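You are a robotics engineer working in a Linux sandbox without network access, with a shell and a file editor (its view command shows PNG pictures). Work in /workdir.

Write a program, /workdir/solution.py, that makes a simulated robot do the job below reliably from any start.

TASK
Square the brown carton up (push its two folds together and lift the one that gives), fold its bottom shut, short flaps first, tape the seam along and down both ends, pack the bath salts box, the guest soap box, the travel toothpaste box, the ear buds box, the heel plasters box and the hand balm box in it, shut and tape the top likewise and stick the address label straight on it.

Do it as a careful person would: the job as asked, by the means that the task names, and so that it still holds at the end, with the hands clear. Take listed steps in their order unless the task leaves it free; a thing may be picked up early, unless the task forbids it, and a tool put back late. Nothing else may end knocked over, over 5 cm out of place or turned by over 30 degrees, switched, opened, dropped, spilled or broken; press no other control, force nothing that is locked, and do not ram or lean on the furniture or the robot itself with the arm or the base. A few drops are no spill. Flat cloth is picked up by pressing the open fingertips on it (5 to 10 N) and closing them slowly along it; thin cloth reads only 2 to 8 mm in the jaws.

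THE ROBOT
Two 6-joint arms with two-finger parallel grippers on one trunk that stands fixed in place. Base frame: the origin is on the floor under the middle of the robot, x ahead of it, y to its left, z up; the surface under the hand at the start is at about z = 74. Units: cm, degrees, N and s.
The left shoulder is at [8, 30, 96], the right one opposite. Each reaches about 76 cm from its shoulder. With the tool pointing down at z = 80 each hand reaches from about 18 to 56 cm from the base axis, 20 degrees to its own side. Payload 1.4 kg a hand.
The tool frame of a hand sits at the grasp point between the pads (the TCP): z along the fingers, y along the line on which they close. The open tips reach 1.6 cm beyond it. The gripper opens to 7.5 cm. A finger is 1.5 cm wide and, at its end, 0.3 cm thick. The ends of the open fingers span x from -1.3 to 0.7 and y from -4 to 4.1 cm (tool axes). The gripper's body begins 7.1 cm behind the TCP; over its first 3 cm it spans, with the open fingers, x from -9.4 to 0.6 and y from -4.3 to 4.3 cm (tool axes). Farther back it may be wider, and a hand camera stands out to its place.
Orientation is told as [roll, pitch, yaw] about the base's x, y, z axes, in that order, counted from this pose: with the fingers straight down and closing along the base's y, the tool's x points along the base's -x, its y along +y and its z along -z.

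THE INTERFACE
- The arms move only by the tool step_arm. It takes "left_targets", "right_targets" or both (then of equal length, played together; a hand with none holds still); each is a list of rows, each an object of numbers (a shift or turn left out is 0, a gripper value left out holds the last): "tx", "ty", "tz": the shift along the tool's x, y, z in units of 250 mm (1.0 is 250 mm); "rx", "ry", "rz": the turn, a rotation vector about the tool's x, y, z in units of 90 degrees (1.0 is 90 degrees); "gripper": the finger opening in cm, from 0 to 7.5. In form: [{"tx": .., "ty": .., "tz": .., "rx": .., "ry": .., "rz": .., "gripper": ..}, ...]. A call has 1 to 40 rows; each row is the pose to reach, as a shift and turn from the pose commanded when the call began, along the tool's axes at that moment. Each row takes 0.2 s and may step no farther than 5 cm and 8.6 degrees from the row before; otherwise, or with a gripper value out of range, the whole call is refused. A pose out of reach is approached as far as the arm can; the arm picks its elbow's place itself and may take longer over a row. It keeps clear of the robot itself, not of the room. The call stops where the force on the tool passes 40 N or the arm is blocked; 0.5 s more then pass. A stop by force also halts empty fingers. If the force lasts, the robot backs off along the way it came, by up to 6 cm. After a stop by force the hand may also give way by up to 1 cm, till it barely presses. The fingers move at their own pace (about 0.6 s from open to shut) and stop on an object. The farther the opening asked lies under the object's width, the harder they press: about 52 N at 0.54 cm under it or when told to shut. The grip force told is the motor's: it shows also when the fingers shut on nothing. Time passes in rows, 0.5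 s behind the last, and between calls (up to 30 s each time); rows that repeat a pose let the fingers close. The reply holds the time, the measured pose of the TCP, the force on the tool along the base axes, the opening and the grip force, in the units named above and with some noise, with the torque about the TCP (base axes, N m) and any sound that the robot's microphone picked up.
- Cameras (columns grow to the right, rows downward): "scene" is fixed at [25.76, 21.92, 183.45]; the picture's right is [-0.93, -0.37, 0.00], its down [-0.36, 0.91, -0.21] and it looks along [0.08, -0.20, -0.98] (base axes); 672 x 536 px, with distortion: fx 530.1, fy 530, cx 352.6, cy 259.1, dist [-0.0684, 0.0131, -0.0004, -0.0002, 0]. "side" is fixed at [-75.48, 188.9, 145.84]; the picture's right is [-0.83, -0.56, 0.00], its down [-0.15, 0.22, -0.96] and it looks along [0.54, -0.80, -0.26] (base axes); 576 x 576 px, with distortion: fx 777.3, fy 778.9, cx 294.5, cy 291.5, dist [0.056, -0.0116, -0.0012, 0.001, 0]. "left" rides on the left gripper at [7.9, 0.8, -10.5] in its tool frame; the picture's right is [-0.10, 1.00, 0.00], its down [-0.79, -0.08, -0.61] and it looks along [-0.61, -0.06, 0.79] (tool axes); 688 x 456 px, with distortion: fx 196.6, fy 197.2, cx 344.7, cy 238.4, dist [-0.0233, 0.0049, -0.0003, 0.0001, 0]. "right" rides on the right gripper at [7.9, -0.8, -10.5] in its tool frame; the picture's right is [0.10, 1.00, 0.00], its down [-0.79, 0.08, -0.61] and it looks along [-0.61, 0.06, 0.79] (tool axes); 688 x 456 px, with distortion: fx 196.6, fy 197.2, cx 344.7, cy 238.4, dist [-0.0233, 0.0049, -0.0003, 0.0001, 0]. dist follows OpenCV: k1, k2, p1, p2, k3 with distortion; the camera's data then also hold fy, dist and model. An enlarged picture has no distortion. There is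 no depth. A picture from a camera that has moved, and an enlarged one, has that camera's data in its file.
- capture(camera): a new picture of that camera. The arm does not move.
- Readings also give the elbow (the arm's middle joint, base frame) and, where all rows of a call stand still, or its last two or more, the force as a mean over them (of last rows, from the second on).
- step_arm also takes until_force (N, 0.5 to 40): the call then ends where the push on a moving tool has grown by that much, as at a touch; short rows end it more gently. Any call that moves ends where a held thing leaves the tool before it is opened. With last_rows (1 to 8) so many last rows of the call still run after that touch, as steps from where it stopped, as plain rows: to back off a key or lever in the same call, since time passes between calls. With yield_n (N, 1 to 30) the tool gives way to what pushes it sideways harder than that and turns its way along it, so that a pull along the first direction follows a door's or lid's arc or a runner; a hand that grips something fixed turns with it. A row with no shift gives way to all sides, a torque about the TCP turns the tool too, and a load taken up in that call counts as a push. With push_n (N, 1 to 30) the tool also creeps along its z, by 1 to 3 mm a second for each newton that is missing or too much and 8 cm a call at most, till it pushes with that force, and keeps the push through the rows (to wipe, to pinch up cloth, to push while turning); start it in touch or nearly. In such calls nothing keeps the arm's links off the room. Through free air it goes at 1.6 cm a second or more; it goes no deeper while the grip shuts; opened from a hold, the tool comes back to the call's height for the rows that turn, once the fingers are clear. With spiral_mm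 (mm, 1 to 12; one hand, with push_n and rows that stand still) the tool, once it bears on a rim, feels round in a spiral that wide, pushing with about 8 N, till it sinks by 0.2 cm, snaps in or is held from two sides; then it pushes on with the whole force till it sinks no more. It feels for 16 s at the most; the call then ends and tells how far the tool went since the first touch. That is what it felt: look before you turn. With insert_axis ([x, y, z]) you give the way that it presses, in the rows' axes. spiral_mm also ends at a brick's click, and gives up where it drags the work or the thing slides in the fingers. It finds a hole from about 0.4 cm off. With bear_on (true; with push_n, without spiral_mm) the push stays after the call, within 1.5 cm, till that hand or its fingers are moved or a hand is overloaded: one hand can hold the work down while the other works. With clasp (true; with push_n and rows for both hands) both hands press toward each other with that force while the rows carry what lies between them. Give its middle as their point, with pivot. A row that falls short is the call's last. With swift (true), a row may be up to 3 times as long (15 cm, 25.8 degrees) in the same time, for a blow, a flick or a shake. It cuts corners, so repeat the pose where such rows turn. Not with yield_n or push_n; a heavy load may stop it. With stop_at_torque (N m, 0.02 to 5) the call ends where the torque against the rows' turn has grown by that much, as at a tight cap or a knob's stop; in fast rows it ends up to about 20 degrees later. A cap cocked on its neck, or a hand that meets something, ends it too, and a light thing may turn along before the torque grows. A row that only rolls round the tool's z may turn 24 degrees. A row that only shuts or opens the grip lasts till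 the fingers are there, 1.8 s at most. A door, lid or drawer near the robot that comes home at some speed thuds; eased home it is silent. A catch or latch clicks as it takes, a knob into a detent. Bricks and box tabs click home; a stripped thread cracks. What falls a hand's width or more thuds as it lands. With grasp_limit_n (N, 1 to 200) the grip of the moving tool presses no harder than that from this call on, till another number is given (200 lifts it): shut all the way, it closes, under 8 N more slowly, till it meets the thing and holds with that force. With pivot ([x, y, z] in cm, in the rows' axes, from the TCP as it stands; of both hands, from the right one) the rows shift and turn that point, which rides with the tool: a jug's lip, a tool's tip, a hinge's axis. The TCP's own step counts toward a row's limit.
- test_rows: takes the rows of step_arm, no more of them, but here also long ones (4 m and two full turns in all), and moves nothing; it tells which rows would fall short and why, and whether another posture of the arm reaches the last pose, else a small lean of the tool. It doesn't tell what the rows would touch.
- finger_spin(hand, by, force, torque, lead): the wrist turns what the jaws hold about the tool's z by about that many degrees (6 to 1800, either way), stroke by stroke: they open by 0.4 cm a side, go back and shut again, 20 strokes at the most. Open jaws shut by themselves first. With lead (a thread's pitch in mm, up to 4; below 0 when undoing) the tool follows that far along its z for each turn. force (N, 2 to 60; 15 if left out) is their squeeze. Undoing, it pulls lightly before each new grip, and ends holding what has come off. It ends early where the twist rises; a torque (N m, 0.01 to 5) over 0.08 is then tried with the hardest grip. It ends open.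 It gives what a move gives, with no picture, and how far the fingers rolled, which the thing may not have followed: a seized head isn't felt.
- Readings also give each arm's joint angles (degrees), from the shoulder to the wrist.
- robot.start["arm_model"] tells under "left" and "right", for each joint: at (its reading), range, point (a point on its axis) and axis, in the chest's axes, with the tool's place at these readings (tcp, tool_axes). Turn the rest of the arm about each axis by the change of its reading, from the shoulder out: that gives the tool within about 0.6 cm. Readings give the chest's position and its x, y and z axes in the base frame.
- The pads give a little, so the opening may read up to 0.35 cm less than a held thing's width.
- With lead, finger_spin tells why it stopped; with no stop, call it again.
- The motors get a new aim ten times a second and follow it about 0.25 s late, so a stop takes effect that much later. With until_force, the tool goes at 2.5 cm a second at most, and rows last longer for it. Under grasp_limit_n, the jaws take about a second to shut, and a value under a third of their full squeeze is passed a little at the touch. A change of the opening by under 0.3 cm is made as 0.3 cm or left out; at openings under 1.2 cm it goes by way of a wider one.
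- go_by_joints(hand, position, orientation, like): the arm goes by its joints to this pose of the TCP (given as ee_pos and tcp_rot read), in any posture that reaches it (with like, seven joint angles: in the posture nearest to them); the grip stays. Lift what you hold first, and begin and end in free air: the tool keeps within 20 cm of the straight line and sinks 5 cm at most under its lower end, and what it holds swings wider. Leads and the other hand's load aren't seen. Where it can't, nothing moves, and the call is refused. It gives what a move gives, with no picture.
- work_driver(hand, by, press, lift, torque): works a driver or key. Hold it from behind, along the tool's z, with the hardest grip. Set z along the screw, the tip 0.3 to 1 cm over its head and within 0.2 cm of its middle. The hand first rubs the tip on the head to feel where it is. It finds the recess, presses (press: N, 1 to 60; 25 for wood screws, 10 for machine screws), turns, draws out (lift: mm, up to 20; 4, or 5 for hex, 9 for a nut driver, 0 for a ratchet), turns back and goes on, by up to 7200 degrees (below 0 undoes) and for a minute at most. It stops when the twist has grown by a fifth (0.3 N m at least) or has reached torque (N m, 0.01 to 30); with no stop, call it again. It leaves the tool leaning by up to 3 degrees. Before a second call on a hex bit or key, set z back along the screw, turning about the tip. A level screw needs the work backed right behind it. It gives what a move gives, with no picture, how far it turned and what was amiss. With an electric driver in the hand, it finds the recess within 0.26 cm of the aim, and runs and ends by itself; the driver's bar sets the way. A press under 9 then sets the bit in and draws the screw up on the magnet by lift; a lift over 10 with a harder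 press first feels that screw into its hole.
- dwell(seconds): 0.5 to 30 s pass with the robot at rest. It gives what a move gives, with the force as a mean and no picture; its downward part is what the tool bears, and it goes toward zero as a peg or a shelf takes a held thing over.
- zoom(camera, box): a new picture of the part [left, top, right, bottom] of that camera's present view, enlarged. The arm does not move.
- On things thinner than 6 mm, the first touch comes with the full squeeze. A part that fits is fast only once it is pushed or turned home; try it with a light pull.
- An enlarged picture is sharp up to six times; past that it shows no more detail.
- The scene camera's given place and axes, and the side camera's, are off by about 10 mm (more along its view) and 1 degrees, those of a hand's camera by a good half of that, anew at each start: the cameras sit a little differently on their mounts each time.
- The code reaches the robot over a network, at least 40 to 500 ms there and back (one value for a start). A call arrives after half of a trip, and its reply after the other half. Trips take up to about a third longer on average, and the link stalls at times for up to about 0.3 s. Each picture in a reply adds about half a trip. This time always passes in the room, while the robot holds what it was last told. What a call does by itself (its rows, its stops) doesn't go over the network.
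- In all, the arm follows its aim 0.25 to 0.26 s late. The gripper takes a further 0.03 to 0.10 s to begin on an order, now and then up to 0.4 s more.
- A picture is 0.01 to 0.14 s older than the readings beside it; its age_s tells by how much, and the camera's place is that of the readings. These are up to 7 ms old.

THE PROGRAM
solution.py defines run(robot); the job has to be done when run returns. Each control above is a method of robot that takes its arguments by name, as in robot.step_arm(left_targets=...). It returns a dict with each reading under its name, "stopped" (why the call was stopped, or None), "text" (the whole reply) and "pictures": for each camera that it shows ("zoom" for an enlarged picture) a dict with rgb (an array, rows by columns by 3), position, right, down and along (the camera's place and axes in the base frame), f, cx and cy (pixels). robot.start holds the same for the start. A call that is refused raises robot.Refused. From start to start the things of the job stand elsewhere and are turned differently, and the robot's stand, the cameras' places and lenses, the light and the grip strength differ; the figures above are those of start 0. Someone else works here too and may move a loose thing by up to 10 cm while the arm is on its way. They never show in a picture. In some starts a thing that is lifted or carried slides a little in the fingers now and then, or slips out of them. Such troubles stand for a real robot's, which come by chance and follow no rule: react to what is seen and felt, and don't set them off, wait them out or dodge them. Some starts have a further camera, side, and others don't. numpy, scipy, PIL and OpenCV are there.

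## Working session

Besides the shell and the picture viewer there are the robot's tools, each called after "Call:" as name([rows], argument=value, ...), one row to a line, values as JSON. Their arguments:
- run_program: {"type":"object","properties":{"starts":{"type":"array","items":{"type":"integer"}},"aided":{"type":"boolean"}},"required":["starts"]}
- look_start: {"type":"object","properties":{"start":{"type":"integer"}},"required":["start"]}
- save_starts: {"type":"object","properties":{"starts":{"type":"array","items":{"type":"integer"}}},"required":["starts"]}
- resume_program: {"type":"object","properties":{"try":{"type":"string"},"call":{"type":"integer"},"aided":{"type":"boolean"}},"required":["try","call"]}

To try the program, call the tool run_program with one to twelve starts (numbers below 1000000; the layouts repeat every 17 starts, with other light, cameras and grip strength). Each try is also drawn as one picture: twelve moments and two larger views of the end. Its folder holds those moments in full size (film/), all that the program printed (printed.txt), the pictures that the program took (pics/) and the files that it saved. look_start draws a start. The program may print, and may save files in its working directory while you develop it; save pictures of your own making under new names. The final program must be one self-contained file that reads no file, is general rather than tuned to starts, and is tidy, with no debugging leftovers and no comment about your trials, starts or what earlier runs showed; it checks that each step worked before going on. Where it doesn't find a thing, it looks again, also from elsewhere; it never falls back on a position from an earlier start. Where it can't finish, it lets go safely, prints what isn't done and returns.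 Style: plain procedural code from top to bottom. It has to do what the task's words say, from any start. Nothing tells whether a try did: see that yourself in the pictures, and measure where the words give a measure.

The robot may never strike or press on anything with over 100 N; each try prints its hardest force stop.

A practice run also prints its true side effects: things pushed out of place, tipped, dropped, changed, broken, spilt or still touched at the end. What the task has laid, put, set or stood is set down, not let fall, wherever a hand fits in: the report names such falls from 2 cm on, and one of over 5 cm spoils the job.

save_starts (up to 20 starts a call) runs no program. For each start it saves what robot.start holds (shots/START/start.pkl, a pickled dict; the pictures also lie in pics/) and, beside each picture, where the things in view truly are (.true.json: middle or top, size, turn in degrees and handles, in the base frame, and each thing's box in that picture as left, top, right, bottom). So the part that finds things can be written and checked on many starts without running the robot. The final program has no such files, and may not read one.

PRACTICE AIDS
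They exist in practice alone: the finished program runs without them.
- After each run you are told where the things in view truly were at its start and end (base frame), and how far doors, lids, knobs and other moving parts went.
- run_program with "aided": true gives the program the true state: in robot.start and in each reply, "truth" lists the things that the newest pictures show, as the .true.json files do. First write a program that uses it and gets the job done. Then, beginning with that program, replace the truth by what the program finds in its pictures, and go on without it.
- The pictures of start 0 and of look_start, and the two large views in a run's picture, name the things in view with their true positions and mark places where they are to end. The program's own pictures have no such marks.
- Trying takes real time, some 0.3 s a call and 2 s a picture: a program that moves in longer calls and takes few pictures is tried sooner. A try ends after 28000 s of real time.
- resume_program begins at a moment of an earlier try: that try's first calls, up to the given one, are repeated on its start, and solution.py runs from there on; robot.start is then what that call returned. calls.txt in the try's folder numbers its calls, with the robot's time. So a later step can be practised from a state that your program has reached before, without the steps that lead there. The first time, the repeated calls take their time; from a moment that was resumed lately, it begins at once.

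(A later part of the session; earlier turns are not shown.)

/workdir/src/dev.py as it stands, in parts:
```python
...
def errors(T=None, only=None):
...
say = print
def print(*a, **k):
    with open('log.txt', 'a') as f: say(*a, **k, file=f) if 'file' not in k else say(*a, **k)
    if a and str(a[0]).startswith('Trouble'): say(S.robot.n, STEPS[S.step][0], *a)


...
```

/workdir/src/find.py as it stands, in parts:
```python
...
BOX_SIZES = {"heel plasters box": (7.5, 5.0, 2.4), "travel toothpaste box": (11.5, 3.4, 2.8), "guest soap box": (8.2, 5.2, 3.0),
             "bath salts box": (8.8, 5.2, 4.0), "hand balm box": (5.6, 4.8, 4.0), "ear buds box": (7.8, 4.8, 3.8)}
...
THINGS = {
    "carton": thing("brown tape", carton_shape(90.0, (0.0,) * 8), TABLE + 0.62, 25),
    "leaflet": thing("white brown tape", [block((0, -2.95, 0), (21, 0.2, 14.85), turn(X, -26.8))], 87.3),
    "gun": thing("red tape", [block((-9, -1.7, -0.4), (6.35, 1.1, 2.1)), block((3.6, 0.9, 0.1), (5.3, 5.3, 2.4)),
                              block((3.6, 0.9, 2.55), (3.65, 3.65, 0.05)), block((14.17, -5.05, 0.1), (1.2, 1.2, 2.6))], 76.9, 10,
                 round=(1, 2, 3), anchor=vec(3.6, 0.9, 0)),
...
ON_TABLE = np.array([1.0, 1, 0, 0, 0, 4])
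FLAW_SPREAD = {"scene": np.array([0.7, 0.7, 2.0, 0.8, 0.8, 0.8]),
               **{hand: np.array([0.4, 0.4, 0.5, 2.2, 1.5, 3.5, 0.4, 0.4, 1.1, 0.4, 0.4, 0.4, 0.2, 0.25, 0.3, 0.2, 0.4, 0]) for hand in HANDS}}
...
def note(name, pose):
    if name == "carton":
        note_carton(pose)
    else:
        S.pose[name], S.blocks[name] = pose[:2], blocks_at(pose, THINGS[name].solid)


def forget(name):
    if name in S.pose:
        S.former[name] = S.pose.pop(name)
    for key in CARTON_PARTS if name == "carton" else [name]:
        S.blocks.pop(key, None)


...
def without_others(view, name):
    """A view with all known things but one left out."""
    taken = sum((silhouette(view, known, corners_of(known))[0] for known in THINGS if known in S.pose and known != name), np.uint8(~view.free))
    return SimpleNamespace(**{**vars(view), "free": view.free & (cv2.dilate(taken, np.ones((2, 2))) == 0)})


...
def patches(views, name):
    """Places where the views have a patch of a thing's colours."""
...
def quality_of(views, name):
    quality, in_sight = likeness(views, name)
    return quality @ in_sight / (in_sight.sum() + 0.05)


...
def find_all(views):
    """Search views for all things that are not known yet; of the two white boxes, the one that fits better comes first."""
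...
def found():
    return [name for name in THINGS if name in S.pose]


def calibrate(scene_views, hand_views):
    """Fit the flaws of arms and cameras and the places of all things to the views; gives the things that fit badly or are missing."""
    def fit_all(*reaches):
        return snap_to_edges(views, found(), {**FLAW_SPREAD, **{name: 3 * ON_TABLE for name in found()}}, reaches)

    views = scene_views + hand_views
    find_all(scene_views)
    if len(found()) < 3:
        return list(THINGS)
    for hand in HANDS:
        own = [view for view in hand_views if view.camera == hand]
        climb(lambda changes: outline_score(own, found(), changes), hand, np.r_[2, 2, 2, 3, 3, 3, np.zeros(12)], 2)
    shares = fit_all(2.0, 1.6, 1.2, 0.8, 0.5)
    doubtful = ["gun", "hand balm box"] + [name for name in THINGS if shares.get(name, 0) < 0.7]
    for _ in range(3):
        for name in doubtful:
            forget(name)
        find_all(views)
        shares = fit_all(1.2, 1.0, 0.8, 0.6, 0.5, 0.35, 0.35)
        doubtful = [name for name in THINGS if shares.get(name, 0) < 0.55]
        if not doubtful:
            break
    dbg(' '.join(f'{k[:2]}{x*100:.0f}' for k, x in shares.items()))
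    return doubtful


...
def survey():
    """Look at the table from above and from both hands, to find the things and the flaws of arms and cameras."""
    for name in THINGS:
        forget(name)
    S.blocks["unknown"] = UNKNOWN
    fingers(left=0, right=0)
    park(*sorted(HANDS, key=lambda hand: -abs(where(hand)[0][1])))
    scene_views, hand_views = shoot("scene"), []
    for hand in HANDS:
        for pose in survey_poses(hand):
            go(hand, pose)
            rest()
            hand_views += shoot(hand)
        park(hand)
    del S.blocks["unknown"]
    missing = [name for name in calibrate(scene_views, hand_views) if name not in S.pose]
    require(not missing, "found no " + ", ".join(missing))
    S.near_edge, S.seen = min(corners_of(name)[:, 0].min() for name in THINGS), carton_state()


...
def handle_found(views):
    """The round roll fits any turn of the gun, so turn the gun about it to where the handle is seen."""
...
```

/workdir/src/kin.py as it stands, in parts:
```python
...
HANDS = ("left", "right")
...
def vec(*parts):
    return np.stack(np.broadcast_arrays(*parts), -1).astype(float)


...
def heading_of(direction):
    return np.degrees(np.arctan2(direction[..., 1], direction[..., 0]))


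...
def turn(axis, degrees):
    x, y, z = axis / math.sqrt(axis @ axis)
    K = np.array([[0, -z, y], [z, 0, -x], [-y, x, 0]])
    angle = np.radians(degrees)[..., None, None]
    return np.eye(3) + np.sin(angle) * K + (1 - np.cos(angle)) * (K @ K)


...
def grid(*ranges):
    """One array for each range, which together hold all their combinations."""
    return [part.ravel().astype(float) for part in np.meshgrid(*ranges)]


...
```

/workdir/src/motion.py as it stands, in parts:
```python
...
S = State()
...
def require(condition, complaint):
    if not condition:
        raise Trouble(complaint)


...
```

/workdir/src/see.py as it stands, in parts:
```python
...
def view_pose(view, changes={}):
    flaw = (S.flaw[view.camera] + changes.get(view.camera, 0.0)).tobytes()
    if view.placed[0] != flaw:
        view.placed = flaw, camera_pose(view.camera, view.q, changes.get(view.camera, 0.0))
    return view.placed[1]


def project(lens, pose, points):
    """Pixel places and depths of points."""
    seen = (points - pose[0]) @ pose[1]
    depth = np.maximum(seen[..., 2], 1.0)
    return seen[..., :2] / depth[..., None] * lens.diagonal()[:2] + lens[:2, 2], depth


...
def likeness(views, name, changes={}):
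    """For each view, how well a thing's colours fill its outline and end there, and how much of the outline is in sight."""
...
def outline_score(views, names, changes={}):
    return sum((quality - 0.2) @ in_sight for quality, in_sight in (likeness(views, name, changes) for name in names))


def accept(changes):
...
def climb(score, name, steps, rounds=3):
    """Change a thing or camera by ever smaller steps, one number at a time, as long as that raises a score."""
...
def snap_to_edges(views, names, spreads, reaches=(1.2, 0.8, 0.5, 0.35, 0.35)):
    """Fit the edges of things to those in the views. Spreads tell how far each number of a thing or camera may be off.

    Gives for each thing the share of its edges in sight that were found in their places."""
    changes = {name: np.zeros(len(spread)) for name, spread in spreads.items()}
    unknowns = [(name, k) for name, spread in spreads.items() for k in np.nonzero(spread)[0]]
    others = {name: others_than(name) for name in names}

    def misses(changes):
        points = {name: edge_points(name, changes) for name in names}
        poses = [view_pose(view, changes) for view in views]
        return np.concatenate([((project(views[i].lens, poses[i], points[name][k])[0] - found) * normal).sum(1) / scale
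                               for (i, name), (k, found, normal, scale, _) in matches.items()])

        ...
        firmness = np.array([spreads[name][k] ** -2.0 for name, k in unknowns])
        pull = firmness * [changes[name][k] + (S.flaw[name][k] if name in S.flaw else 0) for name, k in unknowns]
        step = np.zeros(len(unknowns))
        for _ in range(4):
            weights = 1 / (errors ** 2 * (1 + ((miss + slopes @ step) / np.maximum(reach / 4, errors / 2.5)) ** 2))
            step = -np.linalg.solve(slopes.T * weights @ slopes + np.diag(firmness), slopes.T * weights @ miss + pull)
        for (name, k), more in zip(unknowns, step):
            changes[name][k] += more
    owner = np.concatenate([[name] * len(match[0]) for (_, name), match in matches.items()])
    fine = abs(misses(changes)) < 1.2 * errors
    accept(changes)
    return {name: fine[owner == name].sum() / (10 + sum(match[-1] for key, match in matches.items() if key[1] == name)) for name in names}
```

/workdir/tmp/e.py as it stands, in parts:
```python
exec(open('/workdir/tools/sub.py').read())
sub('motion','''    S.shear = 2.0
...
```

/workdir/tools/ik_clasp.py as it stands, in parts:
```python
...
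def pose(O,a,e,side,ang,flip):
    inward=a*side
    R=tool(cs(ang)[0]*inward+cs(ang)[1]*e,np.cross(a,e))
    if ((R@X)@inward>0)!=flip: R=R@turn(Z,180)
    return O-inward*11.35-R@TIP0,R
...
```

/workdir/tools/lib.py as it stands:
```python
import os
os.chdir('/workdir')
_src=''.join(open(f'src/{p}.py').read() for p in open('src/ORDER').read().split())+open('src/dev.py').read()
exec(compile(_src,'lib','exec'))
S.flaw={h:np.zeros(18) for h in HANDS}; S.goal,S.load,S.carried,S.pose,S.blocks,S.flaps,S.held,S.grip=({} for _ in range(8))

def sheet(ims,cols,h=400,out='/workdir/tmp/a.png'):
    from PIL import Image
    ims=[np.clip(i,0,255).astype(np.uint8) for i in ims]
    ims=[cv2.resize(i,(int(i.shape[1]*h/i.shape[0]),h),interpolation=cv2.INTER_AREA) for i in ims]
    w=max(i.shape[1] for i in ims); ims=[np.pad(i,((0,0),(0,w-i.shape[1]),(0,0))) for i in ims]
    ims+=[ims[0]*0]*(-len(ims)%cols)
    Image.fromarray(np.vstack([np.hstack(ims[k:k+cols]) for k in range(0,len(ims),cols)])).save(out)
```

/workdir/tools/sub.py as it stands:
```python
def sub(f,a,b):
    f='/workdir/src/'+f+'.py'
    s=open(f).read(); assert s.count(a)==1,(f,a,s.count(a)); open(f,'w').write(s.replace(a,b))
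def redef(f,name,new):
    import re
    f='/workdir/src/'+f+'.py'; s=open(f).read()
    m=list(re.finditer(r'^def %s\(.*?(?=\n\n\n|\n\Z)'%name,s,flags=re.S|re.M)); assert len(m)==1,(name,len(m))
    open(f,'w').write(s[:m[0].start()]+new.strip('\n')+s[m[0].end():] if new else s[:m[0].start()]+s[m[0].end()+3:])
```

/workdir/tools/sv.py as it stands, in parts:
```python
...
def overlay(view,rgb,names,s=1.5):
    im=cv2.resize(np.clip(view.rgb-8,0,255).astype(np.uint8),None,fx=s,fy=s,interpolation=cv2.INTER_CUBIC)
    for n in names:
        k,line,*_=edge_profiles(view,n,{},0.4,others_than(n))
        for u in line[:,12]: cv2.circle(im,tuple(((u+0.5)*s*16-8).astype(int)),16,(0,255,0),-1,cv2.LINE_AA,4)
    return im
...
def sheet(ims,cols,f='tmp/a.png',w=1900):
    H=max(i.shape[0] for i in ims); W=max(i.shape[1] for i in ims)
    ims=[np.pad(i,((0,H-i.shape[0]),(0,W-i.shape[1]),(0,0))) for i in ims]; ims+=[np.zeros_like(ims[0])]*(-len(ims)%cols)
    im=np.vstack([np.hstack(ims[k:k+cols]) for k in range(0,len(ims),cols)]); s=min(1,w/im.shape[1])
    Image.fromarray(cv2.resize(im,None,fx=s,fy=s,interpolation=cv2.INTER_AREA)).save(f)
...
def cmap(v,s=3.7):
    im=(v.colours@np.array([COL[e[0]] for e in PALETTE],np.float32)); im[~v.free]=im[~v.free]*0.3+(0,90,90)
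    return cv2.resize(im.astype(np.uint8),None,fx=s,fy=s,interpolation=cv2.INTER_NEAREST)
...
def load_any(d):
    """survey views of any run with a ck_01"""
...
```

View /workdir/tmp/a.png

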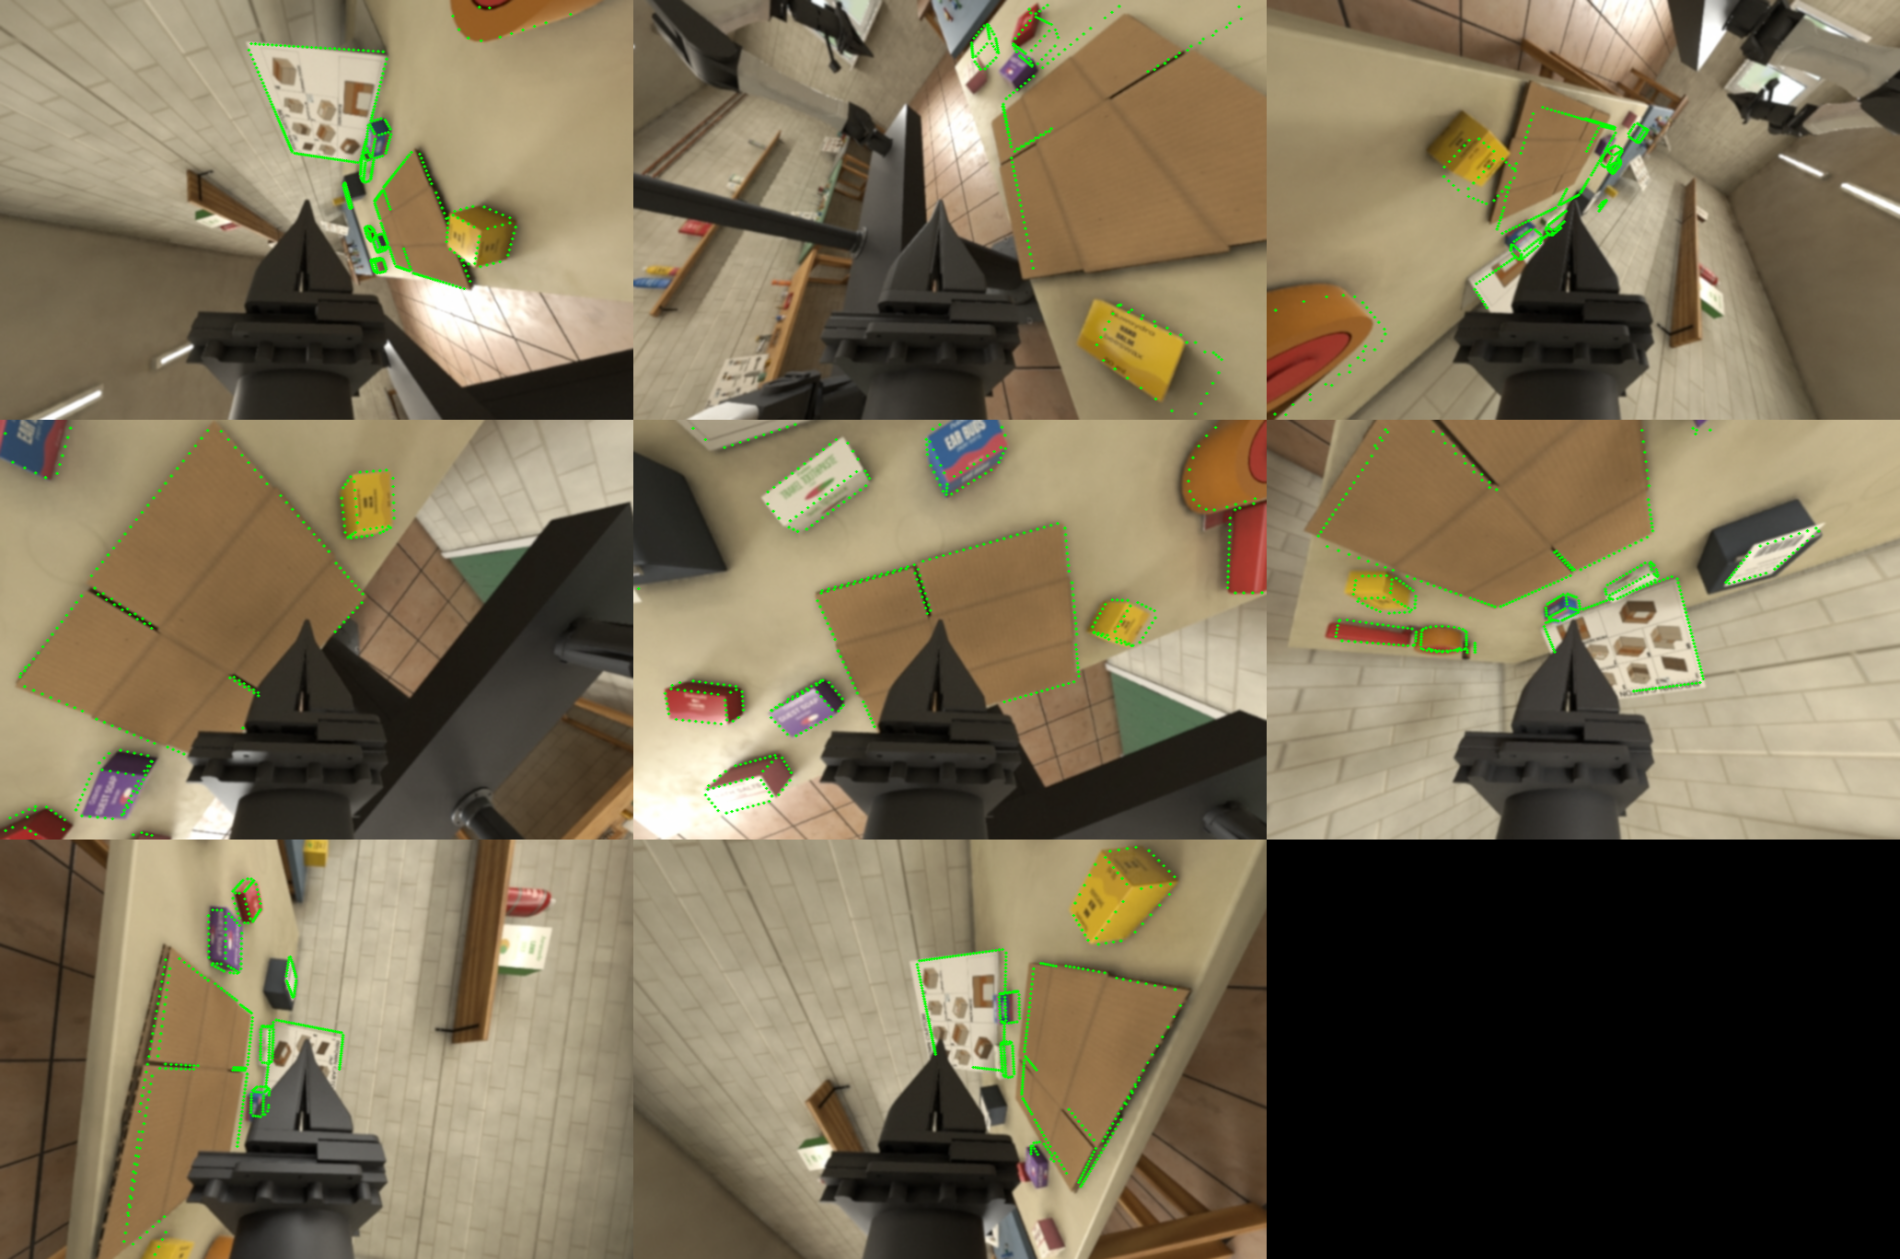

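```bash
cd /workdir && export OMP_NUM_THREADS=1 OPENBLAS_NUM_THREADS=1 && grep -n "def pose_at" -A14 src/kin.py; grep -n "def grid" -A4 src/kin.py; python3 - <<'EOF'
exec(open('/workdir/tools/sub.py').read())
sub('see','''    Gives for each thing the share of its edges in sight that were found in their places."""''','''    Gives for each thing and camera the share of the edges in sight that were found in their places."""''')
sub('see','''    owner = np.concatenate([[name] * len(match[0]) for (_, name), match in matches.items()])
    fine = abs(misses(changes)) < 1.2 * errors
    accept(changes)
    return {name: fine[owner == name].sum() / (10 + sum(match[-1] for key, match in matches.items() if key[1] == name)) for name in names}''',
'''    fine = np.split(abs(misses(changes)) < 1.2 * errors, np.cumsum([len(match[0]) for match in matches.values()]))
    counts = {key: np.array([0, 10]) for key in (*names, *S.flaw)}
    for ((i, name), match), some in zip(matches.items(), fine):
        for key in (name, views[i].camera):
            counts[key] += some.sum(), match[-1]
    accept(changes)
    return {key: good / in_sight for key, (good, in_sight) in counts.items()}''')
redef('find','calibrate','''def match_arm(hand, views):
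    """Find roughly how far an arm's joints are off, from the colours in its camera's views."""
    def score(changes):
        return outline_score([view for view in views if view.camera == hand], found(), changes)

    S.flaw[hand] = np.zeros(18)
    wrists = np.pad(vec(*grid((-6, -3, 0, 3, 6), (-3, 0, 3), (-8, -4, 0, 4, 8))), ((0, 0), (3, 12)))
    accept({hand: max(wrists, key=lambda change: score({hand: change}))})
    climb(score, hand, np.r_[2, 2, 2, 3, 3, 3, np.zeros(12)], 2)


def calibrate(scene_views, hand_views):
    """Fit the flaws of arms and cameras and the places of all things to the views; gives how well each fits."""
    def fit_all(*reaches):
        return snap_to_edges(views, found(), {**FLAW_SPREAD, **{name: 3 * ON_TABLE for name in found()}}, reaches)

    views, shares = scene_views + hand_views, {}
    find_all(scene_views)
    require(len(found()) > 2, "the things on the table are not to be made out")
    for k in range(3):
        unmatched = [hand for hand in HANDS if shares.get(hand, 0) < 0.7]
        for hand in unmatched:
            match_arm(hand, views)
        if unmatched:
            shares = fit_all(2.0, 1.6, 1.2, 0.8, 0.5)
        for name in THINGS:
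            if shares.get(name, 0) < (0.55 if k else 0.7) or k == 0 and name in ("gun", "hand balm box"):
                forget(name)
        find_all(views)
        shares = fit_all(1.2, 1.0, 0.8, 0.6, 0.5, 0.35, 0.35)
        dbg(' '.join(f'{k[:2]}{x*100:.0f}' for k, x in shares.items()))
        if all(shares.get(name, 0) > 0.55 for name in THINGS) and all(shares[hand] > 0.7 for hand in HANDS):
            break
    return shares
''')
sub('find','''    missing = [name for name in calibrate(scene_views, hand_views) if name not in S.pose]
    require(not missing, "found no " + ", ".join(missing))
''','''    shares = calibrate(scene_views, hand_views)
    require(len(found()) == len(THINGS), "found no " + ", ".join(name for name in THINGS if name not in S.pose))
    require(min(shares[hand] for hand in HANDS) > 0.6, "the cameras' pictures do not agree")
''')
EOF
cat > tmp/q3.py <<'EOF'
exec(open('/workdir/tools/sv.py').read())
dbg=lambda *a: say(*a) if 'ca' in str(a[0])[:2] else None
for d in sys.argv[1:]:
    sc,H,T=load_any(d); t=time.time()
    calibrate(sc,H); e=errors(T)
    say(d,round(time.time()-t),'s',S.flaw['left'][:6].round(1),S.flaw['right'][:6].round(1),[x for x in e.split('|') if 'MISS' in x or max(abs(float(y))/k for y,k in zip(x[6:].split(',') if x[:3]!='gun' else '000',(.6,.6,4)))>1])
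EOF
time python3 tmp/q3.py runs/113_start48
```

```text
104:def grid(*ranges):
105-    """One array for each range, which together hold all their combinations."""
106-    return [part.ravel().astype(float) for part in np.meshgrid(*ranges)]
107-
108-
ca73 le67 gu61 la79 he79 tr67 gu72 ba67 ha69 ea74 le90 ri51 sc85
ca92 le78 gu77 la93 he86 tr75 gu85 ba83 ha89 ea89 le92 ri82 sc88
runs/113_start48 25 s [ 0.3  0.1 -0.2 -0.3  0.7 -2.4] [-0.2 -0.  -0.1  2.  -0.4 -3. ] []
real	0m26.469s
user	0m26.254s
sys	0m0.134s
```

```bash
cd /workdir && export OMP_NUM_THREADS=1 OPENBLAS_NUM_THREADS=1 && python3 - <<'EOF' > tmp/list.txt
import glob,os
D={}
for f in sorted(glob.glob('runs/1[01]*_start*/ck_01.pkl')):
    d=os.path.dirname(f); D[int(d.split('start')[1])]=d
print('\n'.join(D[k] for k in sorted(D)))
EOF
wc -l tmp/list.txt; (python3 tmp/q3.py $(sed -n '1~2p' tmp/list.txt) > tmp/o1.txt 2>&1 & python3 tmp/q3.py $(sed -n '2~2p' tmp/list.txt) > tmp/o2.txt 2>&1; wait); cat tmp/o1.txt tmp/o2.txt | python3 -c "
import sys
buf=[]
for l in sys.stdin:
    if l.startswith('runs'): print(l.split()[0][5:],' | '.join(buf),l.split(']')[-2] if 'MISS' in l or l.strip()[-2:]!='[]' else ''); buf=[]
    elif l.startswith('ca'): w=l.split(); buf.append('min '+min(w[:-3],key=lambda x:int(x[2:]))+' '+' '.join(w[-3:]))
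    else: print(l.rstrip())
"
```

```text
30 tmp/list.txt
104_start0 min gu59 le50 ri87 sc89 | min gu75 le92 ri86 sc90 
104_start2 min tr77 le87 ri90 sc88 
104_start8 min le83 le89 ri92 sc90 
110_start17 min gu73 le91 ri84 sc91 
110_start19 min tr79 le90 ri88 sc87 
110_start21 min gu81 le88 ri91 sc89 
110_start23 min gu83 le89 ri91 sc91 
110_start25 min le80 le90 ri89 sc85 
110_start27 min gu71 le79 ri86 sc88 
113_start29 min gu59 le85 ri89 sc81  ['label 0.0,0.7,1'
110_start31 min gu69 le90 ri84 sc85 
113_start33 min gu76 le87 ri91 sc90 
113_start37 min gu76 le90 ri89 sc94 
113_start39 min gu80 le89 ri90 sc82 
113_start44 min gu60 le72 ri87 sc86 
104_start1 min gu76 le86 ri86 sc90 
104_start5 min tr79 le91 ri88 sc91 
104_start14 min tr58 le83 ri84 sc89 
113_start18 min gu72 le90 ri82 sc84 
110_start20 min tr73 le88 ri87 sc90 
110_start22 min tr74 le90 ri84 sc86 
110_start24 min tr72 le90 ri85 sc88 | min gu73 le90 ri86 sc88 | min gu73 le90 ri85 sc88  ['bath  MISSING', 'label -0.2,0.7,1'
110_start26 min gu80 le91 ri92 sc90 
110_start28 min gu75 le93 ri87 sc88 
113_start30 min gu80 le90 ri91 sc93 
113_start32 min gu77 le91 ri89 sc88 
113_start34 min gu72 le89 ri87 sc90 
113_start38 min gu84 le94 ri91 sc90 
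113_start41 min tr71 le89 ri81 sc89 
113_start48 min gu61 le90 ri51 sc85 | min tr75 le92 ri82 sc88 
```

```bash
cd /workdir && grep -n -i "label" runs/113_start44/log.txt | cut -c1-260 | tail -14; grep -h "label fit" runs/1[01]*/log.txt | cut -c1-100 | head -40
```

```text
351:1079 TROUBLE Trouble('the label does not lie straight on the carton') @ put_label_on:2783 > check_label:2708 > require:191  th=87.6 bb=90 bt=90 lt=90 rt=90 [50.0, -1.3, 79.2] -27.0 90
352:Trouble: the label does not lie straight on the carton
355:1092 label fit 25.0 2.1 [-0.1 -0.2  0. ]
356:1092 TROUBLE Trouble('the label does not lie straight on the carton') @ put_label_on:2783 > check_label:2708 > require:191  th=87.6 bb=90 bt=90 lt=90 rt=90 [50.0, -1.3, 79.2] -27.0 90
357:Trouble: the label does not lie straight on the carton
360:1105 label fit 21.9 4.2 [-0. -0.  0.]
361:1105 TROUBLE Trouble('the label does not lie straight on the carton') @ put_label_on:2783 > check_label:2708 > require:191  th=87.6 bb=90 bt=90 lt=90 rt=90 [50.0, -1.3, 79.2] -27.0 90
362:Trouble: the label does not lie straight on the carton
365:1118 label fit 28.1 1.8 [-0.1 -0.2  0. ]
366:1118 TROUBLE Trouble('the label does not lie straight on the carton') @ put_label_on:2783 > check_label:2708 > require:191  th=87.6 bb=90 bt=90 lt=90 rt=90 [50.0, -1.3, 79.2] -27.0 90
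367:Trouble: the label does not lie straight on the carton
370:1131 label fit 21.9 2.6 [-0.1 -0.1  0. ]
371:1131 TROUBLE Trouble('the label does not lie straight on the carton') @ put_label_on:2783 > check_label:2708 > require:191  th=87.6 bb=90 bt=90 lt=90 rt=90 [50.0, -1.3, 79.2] -27.0 90
372:Trouble: the label does not lie straight on the carton
1212 label fit 68.8 0.3 [-0.1 -0.2  0. ]
1056 label fit 68.8 0.1 [0.1 0.1 0. ]
986 label fit 64.3 0.5 [0. 0. 0.]
954 label fit 67.4 0.1 [0.1 0.2 0. ]
910 label fit 76.7 0.1 [0.1 0.2 0. ]
975 label fit 73.0 0.4 [0.1 0.2 0. ]
970 label fit 53.1 1.9 [0.1 0.2 0. ]
1092 label fit 68.8 0.0 [-0. -0.  0.]
984 label fit 68.8 0.2 [0. 0. 0.]
918 label fit 68.8 0.4 [-0.1 -0.1  0. ]
1014 label fit 68.8 0.0 [0. 0. 0.]
1007 label fit 76.7 0.2 [0.1 0.2 0. ]
936 label fit 67.7 0.1 [-0.1 -0.1  0. ]
1079 label fit 28.1 4.4 [-0. -0.  0.]
1092 label fit 25.0 2.1 [-0.1 -0.2  0. ]
1105 label fit 21.9 4.2 [-0. -0.  0.]
1118 label fit 28.1 1.8 [-0.1 -0.2  0. ]
1131 label fit 21.9 2.6 [-0.1 -0.1  0. ]
```

```bash
cd /workdir && export OMP_NUM_THREADS=1 OPENBLAS_NUM_THREADS=1 && head -8 runs/110_start24/log.txt | cut -c1-300; sed -i 's/if shares.get(hand, 0) < 0.7\]/if shares.get(hand, 0) < 0.8]/; s/all(shares\[hand\] > 0.7 for hand in HANDS)/all(shares[hand] > 0.8 for hand in HANDS)/' src/find.py && (python3 tmp/q3.py runs/113_start44 runs/110_start27 > tmp/o1.txt & cat > tmp/q4.py <<'EOF'
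exec(open('/workdir/tools/sv.py').read())
sc,H,T=load_any('runs/110_start24')
calibrate(sc,H); say(errors(T)); say([(k,t['centre'],t['yaw']) for k,t in T.items() if 'bath' in k])
sheet([overlay(v,None,found(),1.4) for v in sc]+[cmap(sc[0],5.5)]+[overlay(v,None,found(),1.3) for v in (H[3],H[4])],2)
EOF
python3 tmp/q4.py; wait); cat tmp/o1.txt
```

```text
64 ca94 le87 gu73 la92 he92 tr73 gu86 ba55 ha89 ea85
bath  0.6,1.3,-32|carto 0.0,0.3,0|ear b 0.2,0.4,1|guest -0.2,0.4,-1|gun 0.2,0.3,0|hand  0.1,0.3,-0|heel  -0.1,0.5,1|label -0.2,0.6,1|leafl 0.7,0.7,-0|trave -0.0,0.5,0
DONE find the things cpu 18 == checkpoint 01 at call 64 t=170.4
66 SEEN gun 0.2,0.3,0 moved 0.1
70 SEEN gun 0.2,0.4,-0 moved 0.1
73 first_good 1 4.5
73 gun to [ 43.  -55.   76.9] 35.0
82 SEEN gun 0.1,0.8,-2 moved 0.2
bath  MISSING|carto 0.0,0.3,0|ear b 0.2,0.4,1|guest -0.2,0.4,-1|gun 0.2,0.3,0|hand  0.1,0.3,-0|heel  -0.1,0.5,1|label -0.2,0.7,1|trave -0.0,0.5,0
[('bath salts box', [40.6, 51.7, 76.0], -42.0)]
ca89 le69 gu60 la80 he87 tr77 gu84 ba88 ha75 ea85 le72 ri87 sc86
ca90 le69 gu71 la82 he87 tr77 gu83 ba87 ha76 ea85 le73 ri88 sc89
ca90 le69 gu73 la82 he88 tr77 gu82 ba87 ha76 ea85 le74 ri88 sc89
runs/113_start44 28 s [-0.2  0.6  0.   5.1  0.3  0.3] [ 0.1 -0.3  0.1 -0.6  0.1 -2.3] []
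ca90 le76 gu71 la89 he88 tr74 gu81 ba88 ha81 ea87 le79 ri86 sc88
ca90 le76 gu72 la89 he88 tr74 gu81 ba88 ha79 ea86 le79 ri86 sc88
ca90 le77 gu72 la88 he87 tr73 gu81 ba88 ha79 ea87 le79 ri86 sc88
runs/110_start27 25 s [-0.2  0.5  0.2  5.   0.3  0.8] [ 0.1 -0.4  0.1 -0.5  0.1 -3.3] []
```

View /workdir/tmp/a.png

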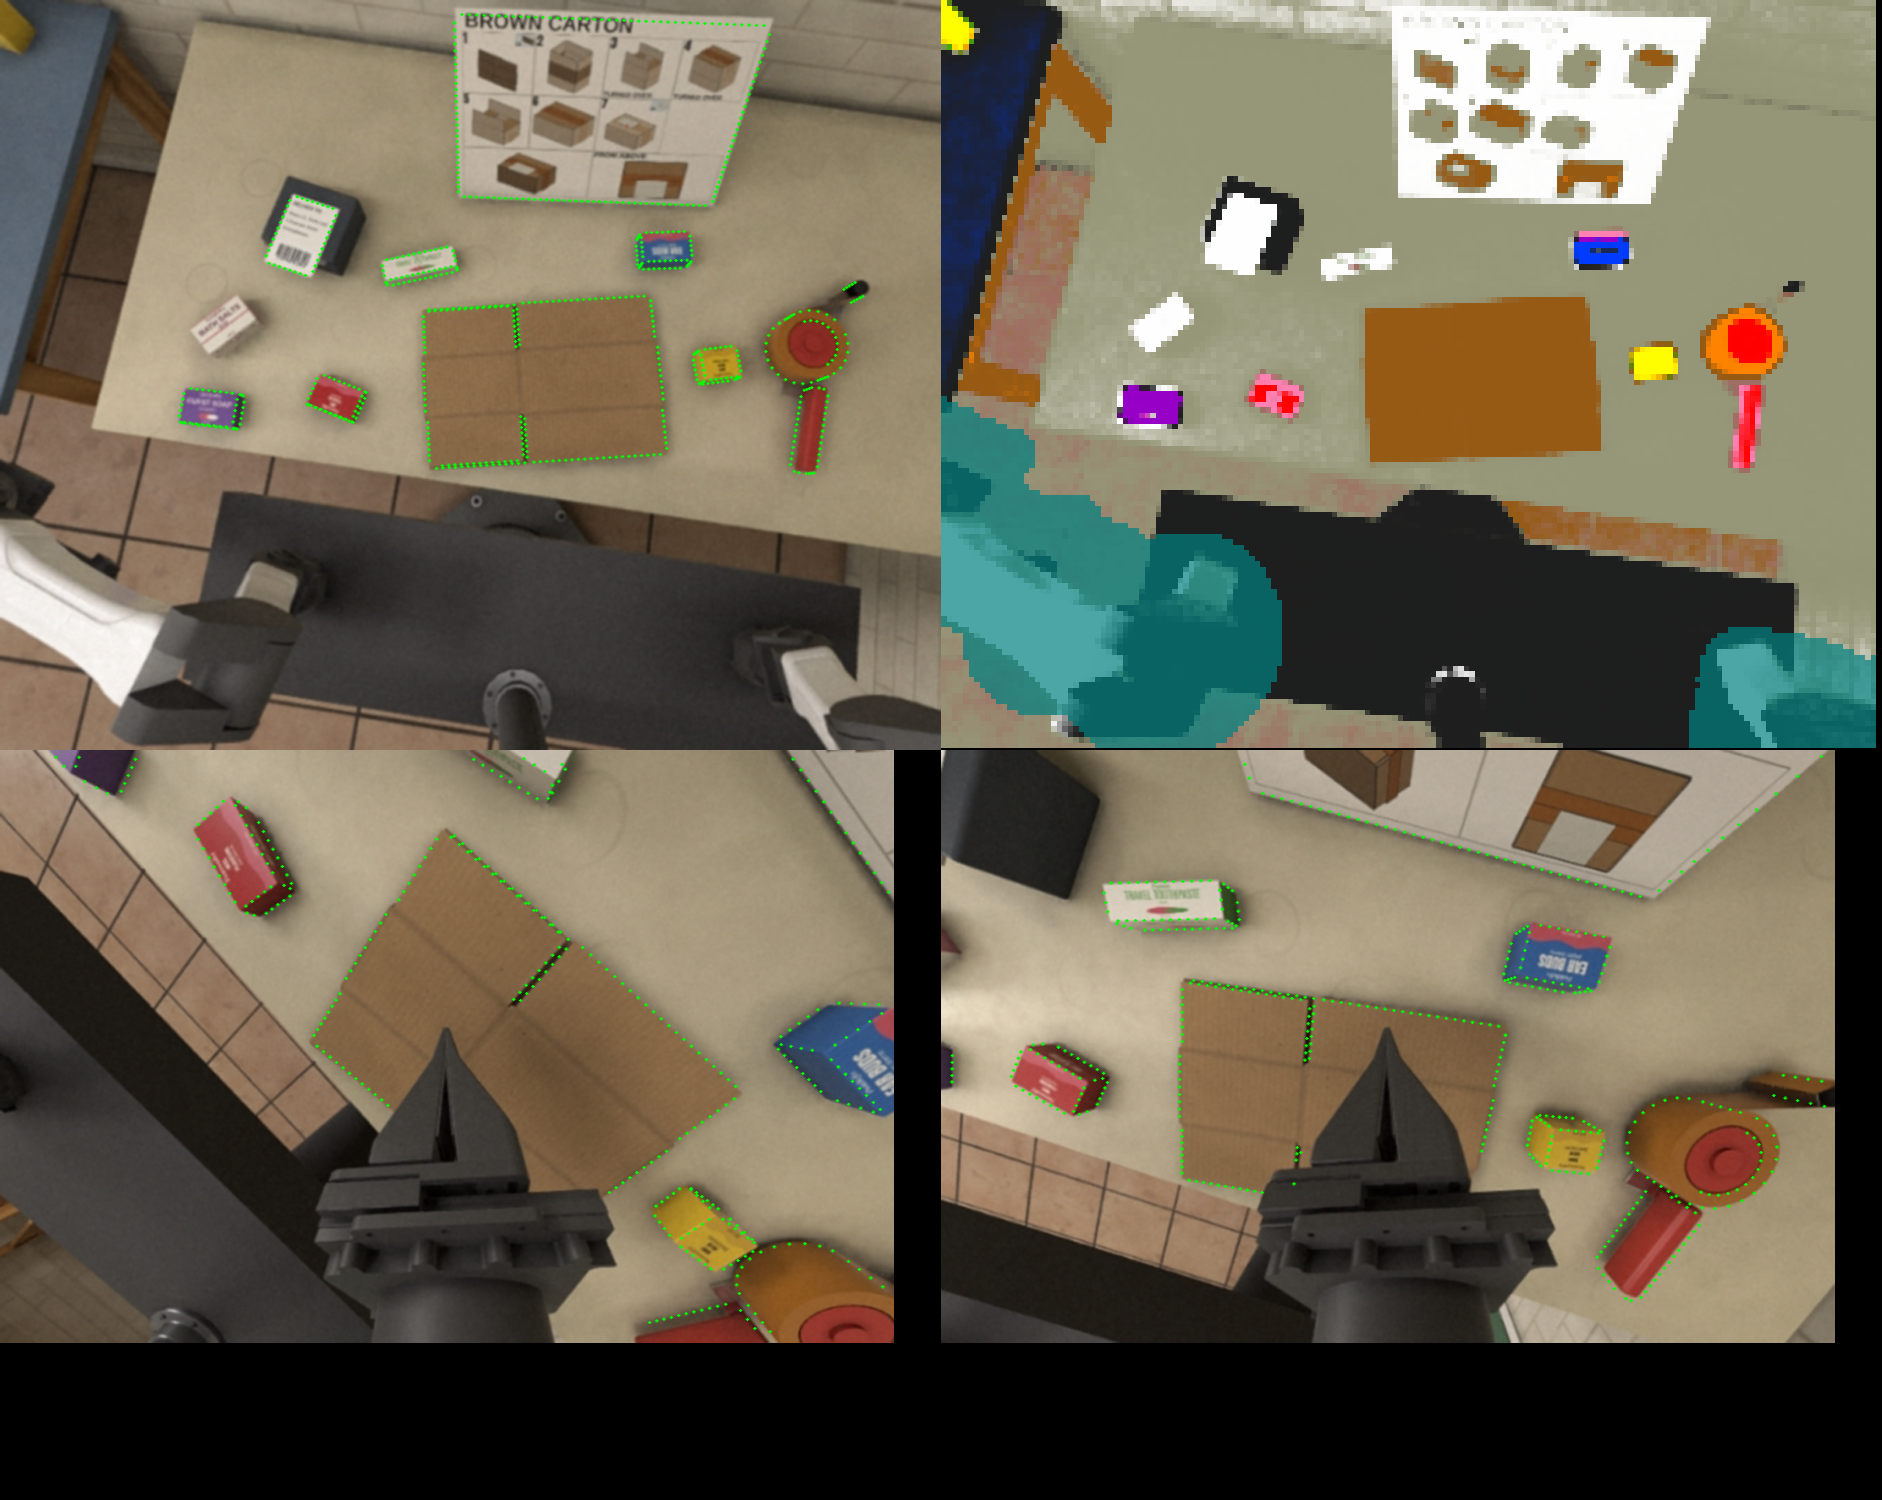

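```bash
cd /workdir && export OMP_NUM_THREADS=1 OPENBLAS_NUM_THREADS=1 && cat > tmp/q4.py <<'EOF'
exec(open('/workdir/tools/sv.py').read())
sc,H,T=load_any('runs/110_start24')
calibrate(sc,H); n='bath salts box'; V=sc+H
say(patches([without_others(v,n) for v in V],n))
note(n,(vec(40.6,51.7,76),turn(Z,-42.0)))
say(likeness(V,n)); say(snap_to_edges(V,[n],{n:3*ON_TABLE},(1.5, 1.2, 0.8, 0.5, 0.35, 0.35)),S.pose[n][0],heading_of(S.pose[n][1][:,0]), quality_of([without_others(v,n) for v in V],n))
ims=[]
for v,s in zip(V,likeness(V,n)[1]):
    if s>0.2:
        c=project(v.lens,view_pose(v),S.pose[n][0])[0]*2; im=overlay(v,None,[n],2); im=np.pad(im,((200,200),(200,200),(0,0))); x,y=np.clip(c.astype(int),0,None); ims.append(im[y+50:y+350,x+50:x+350])
sheet(ims,5)
EOF
python3 tmp/q4.py
```

```text
[[91.  9. 76.]
 [84. 13. 76.]
 [77. 21. 76.]
 [40. 61. 76.]
 [35. 44. 76.]
 [26. 63. 76.]]
[[ 0.54  0.    0.    0.    0.    0.05  0.17  0.    0.   -0.01 -0.03  0.08  0.   -0.05  0.    0.    0.  ]
 [ 0.55  0.    0.    0.    0.    0.09  0.76  0.    0.    0.09  0.41  0.13  0.    1.    0.    0.    0.  ]]
{'bath salts box': 0.8140243902439024, 'left': 0.7246376811594203, 'right': 0.8093023255813954, 'scene': 0.671875} [40.36 52.31 76.  ] -42.028501106437304 0.1716523350815568
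```

View /workdir/tmp/a.png

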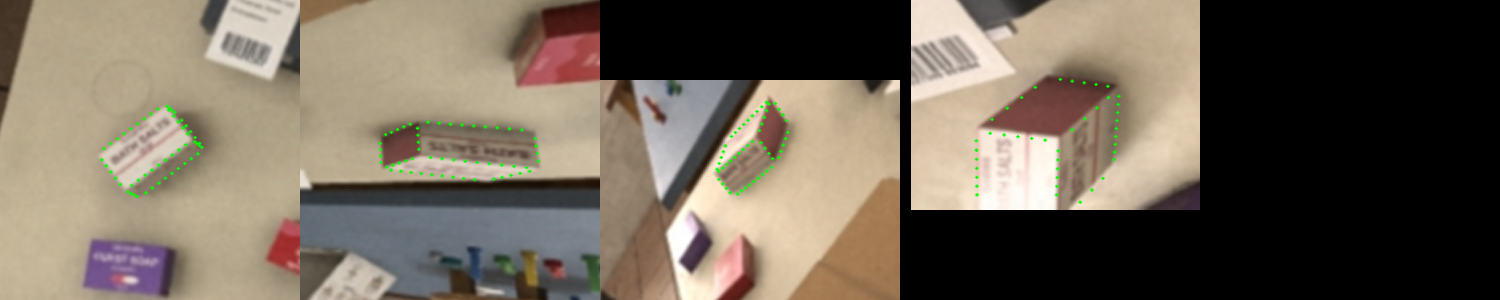

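```bash
cd /workdir && export OMP_NUM_THREADS=1 OPENBLAS_NUM_THREADS=1 && python3 - <<'EOF'
exec(open('/workdir/tools/sub.py').read())
redef('find','find','''def rough_poses(name, views, axes, places):
    """The few poses at which a thing's outline best covers its colours."""
    tries, poses = [], []
    for place, R in itertools.product(patches(views, name) if places is None else places, axes):
        S.pose[name] = place - R @ THINGS[name].anchor, R
        tries.append((outline_score(views, [name]), S.pose[name]))
    for _, S.pose[name] in sorted(tries, key=lambda one: -one[0])[:4]:
        climb(lambda changes: outline_score(views, [name], changes), name, 2 * ON_TABLE)
        poses.append(S.pose[name])
    return poses


def find(name, views, axes=turn(Z, np.arange(0, 180, 30.0)), places=None):
    """Search views for a thing that is turned about one of these ways; gives how well it fits, or 0."""
    whole, views, results = views, [without_others(view, name) for view in views], [(0, None)]
    starts, overhead = rough_poses(name, views, axes, places), [view for view in views if view.camera == "scene"]
    if len(overhead) < len(views):
        starts += rough_poses(name, overhead, axes, places)[:2]
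    if name in S.former:
        starts += [(S.former[name][0], turn(Z, by) @ S.former[name][1]) for by in ((0, 90) if name in BOX_SIZES else (0,))]
    for S.pose[name] in starts:
        if max(quality_of(views, name), quality_of(overhead, name)) > 0.2:
            edges = snap_to_edges(whole, [name], {name: 3 * ON_TABLE}, (1.5, 1.2, 0.8, 0.5, 0.35, 0.35))[name]
            fit = quality_of(views, name) + 2 * edges
            results.append((fit * (fit > 1.3), S.pose[name]))
    fit, pose = max(results, key=lambda one: one[0])
    S.pose.pop(name, None)
    if fit:
        note(name, pose)
    if fit and (name != "gun" or handle_found(whole)):
        return fit
    forget(name)
    return 0
''')
sub('find','if shares.get(hand, 0) < 0.8]','if shares.get(hand, 0) < 0.75]')
sub('find','all(shares[hand] > 0.8 for hand in HANDS)','all(shares[hand] > 0.75 for hand in HANDS)')
EOF
grep -n "def pose_at\|def arm_chain\|def forward\|def true_angles\|def flawed" -A16 src/*.py | cut -d- -f3- | head -70
cat > tmp/q4.py <<'EOF'
exec(open('/workdir/tools/sv.py').read())
sc,H,T=load_any('runs/113_start44')
calibrate(sc,H); say(S.flaw['left'])
for v in H[:8]:
    f=S.flaw['left'].copy(); a=snap_to_edges([v],found(),{'left':np.r_[np.zeros(17),1e-3]},(0.35,))['left']; S.flaw['left']=f.copy()
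    z=S.flaw['left']; 
    p0=view_pose(v)
    b=snap_to_edges([v],found(),{'left':np.r_[np.zeros(6),1,1,1.5,3,3,3,np.zeros(6)]},(1.2,0.8,0.5,0.35,0.35))['left']; p1=view_pose(v)
    say(v.q.round(0),round(a,2),round(b,2),(p1[0]-p0[0]).round(2),np.degrees(Rotation.from_matrix(p1[1]@p0[1].T).as_rotvec()).round(2))
    S.flaw['left']=f
EOF
python3 tmp/q4.py & python3 tmp/q3.py runs/110_start24; wait
```

```text
src/kin.py:133:def arm_chain(hand, q):
    """Places of shoulder, elbow, bend of the forearm, wrist, wrist centre and TCP, and the tool's axes."""
    q = np.moveaxis(q, -1, 0)
    A = turn(Z, q[0])
    fore, last = A @ turn(Y, q[1] + q[2] - 90), A @ turn(Y, q[1] + q[2] + q[3] - 180)
    shoulder = arm_base(hand) + A @ (2.0 * X)
    elbow = shoulder + A @ turn(Y, q[1]) @ (26.4 * Z)
    wrist = elbow + fore @ (24.5 * X + 6.0 * Z)
    centre = wrist - last @ (7.4 * Z)
    R = last @ turn(X, -q[4]) @ turn(Z, -q[5]) @ TOOL_DOWN
    return [shoulder, elbow, elbow + fore @ (6.0 * X + 6.0 * Z), wrist, centre, centre + R @ WRIST_TO_TCP], R


src/kin.py:146:def forward(hand, q):
    points, R = arm_chain(hand, q)
    return points[-1], R


def inverse(hand, p, R):
    """Joint angles for a pose of the TCP; the stretched arm's where it is too far."""
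    c = p - R @ WRIST_TO_TCP - arm_base(hand)
    heading = heading_of(c)
    M = turn(Z, -heading) @ R @ TOOL_DOWN
    pitch = np.arctan2(M[..., 0, 2], M[..., 2, 2])
    swing = np.arcsin(np.clip(M[..., 1, 2], -1, 1))
    roll = np.arctan2(-M[..., 1, 0], M[..., 1, 1])
    r = norm(c[..., :2]) - 2.0 + 7.4 * np.sin(pitch)
    h = c[..., 2] + 7.4 * np.cos(pitch)
    upper, fore = 26.4, math.hypot(24.5, 6.0)
    bend = np.arccos(np.clip((r * r + h * h - upper ** 2 - fore ** 2) / (2 * upper * fore), -1, 1))

src/motion.py:53:def pose_at(hand, q, flaw=None):
    """Where the tool truly is at these joint readings."""
    flaw = S.flaw[hand] if flaw is None else flaw
    (p, R), (base, tilt) = forward(hand, q + sag(q) + flaw[:6]), true_base(hand, flaw)
    return base + (p - arm_base(hand)) @ tilt.T, tilt @ R


def joints_at(hand, pose):
    """The joint readings that put the tool truly at this pose."""
    base, tilt = true_base(hand, S.flaw[hand])
    q = inverse(hand, arm_base(hand) + (pose[0] - base) @ tilt, tilt.T @ pose[1]) - S.flaw[hand][:6]
    return q - sag(q)


def wrench(push, lever):
    return np.r_[push, np.cross(lever, push) / 100]

ca94 le87 gu74 la92 he92 tr73 gu84 ba80 ha90 ea86 le90 ri85 sc87
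runs/110_start24 13 s [-0.5 -0.1  0.2 -3.8 -2.9  4. ] [ 0.6 -0.1  0.6  2.5  2.   1. ] ['label -0.2,0.7,1']
[-0.2   0.58  0.02  5.1   0.31  0.32 -0.44  0.24 -0.39  0.03  0.45  0.47  0.01  0.13 -0.63  0.07 -0.42  0.  ]
[ 35.   6. 151. -48.  70.  88.] 0.71 0.87 [-0.23  0.2   0.11] [-0.   -0.19  0.58]
[   8.   28.  120.   75.   65. -100.] 0.9 0.91 [-0.3   0.01  0.19] [ 0.2  -0.43  0.23]
[ 25.  30. 102.  77.  56.  53.] 0.84 0.87 [-0.   -0.16  0.02] [ 0.09 -0.1  -0.09]
[-45.  43.  75.  77. -18.  73.] 0.64 0.91 [-0.09  0.09  0.1 ] [ 0.16 -0.74  0.13]
[-44.  56.  48.  68. -23. 108.] 0.72 0.81 [-0.3  -0.21  0.06] [ 0.06 -0.08 -0.18]
[-51.  54.  35.  76. -34. -91.] 0.89 0.91 [-0.13  0.12 -0.24] [ 0.07 -0.31 -0.04]
[ -64.   14.  158.  -75.  -27. -100.] 0.73 0.9 [0.32 0.42 0.03] [-0.43  0.12 -0.01]
[-66.  -1. 158. -38. -75.  45.] 0.19 0.74 [-1.44 -0.04  0.52] [-0.1   0.74 -0.02]
```

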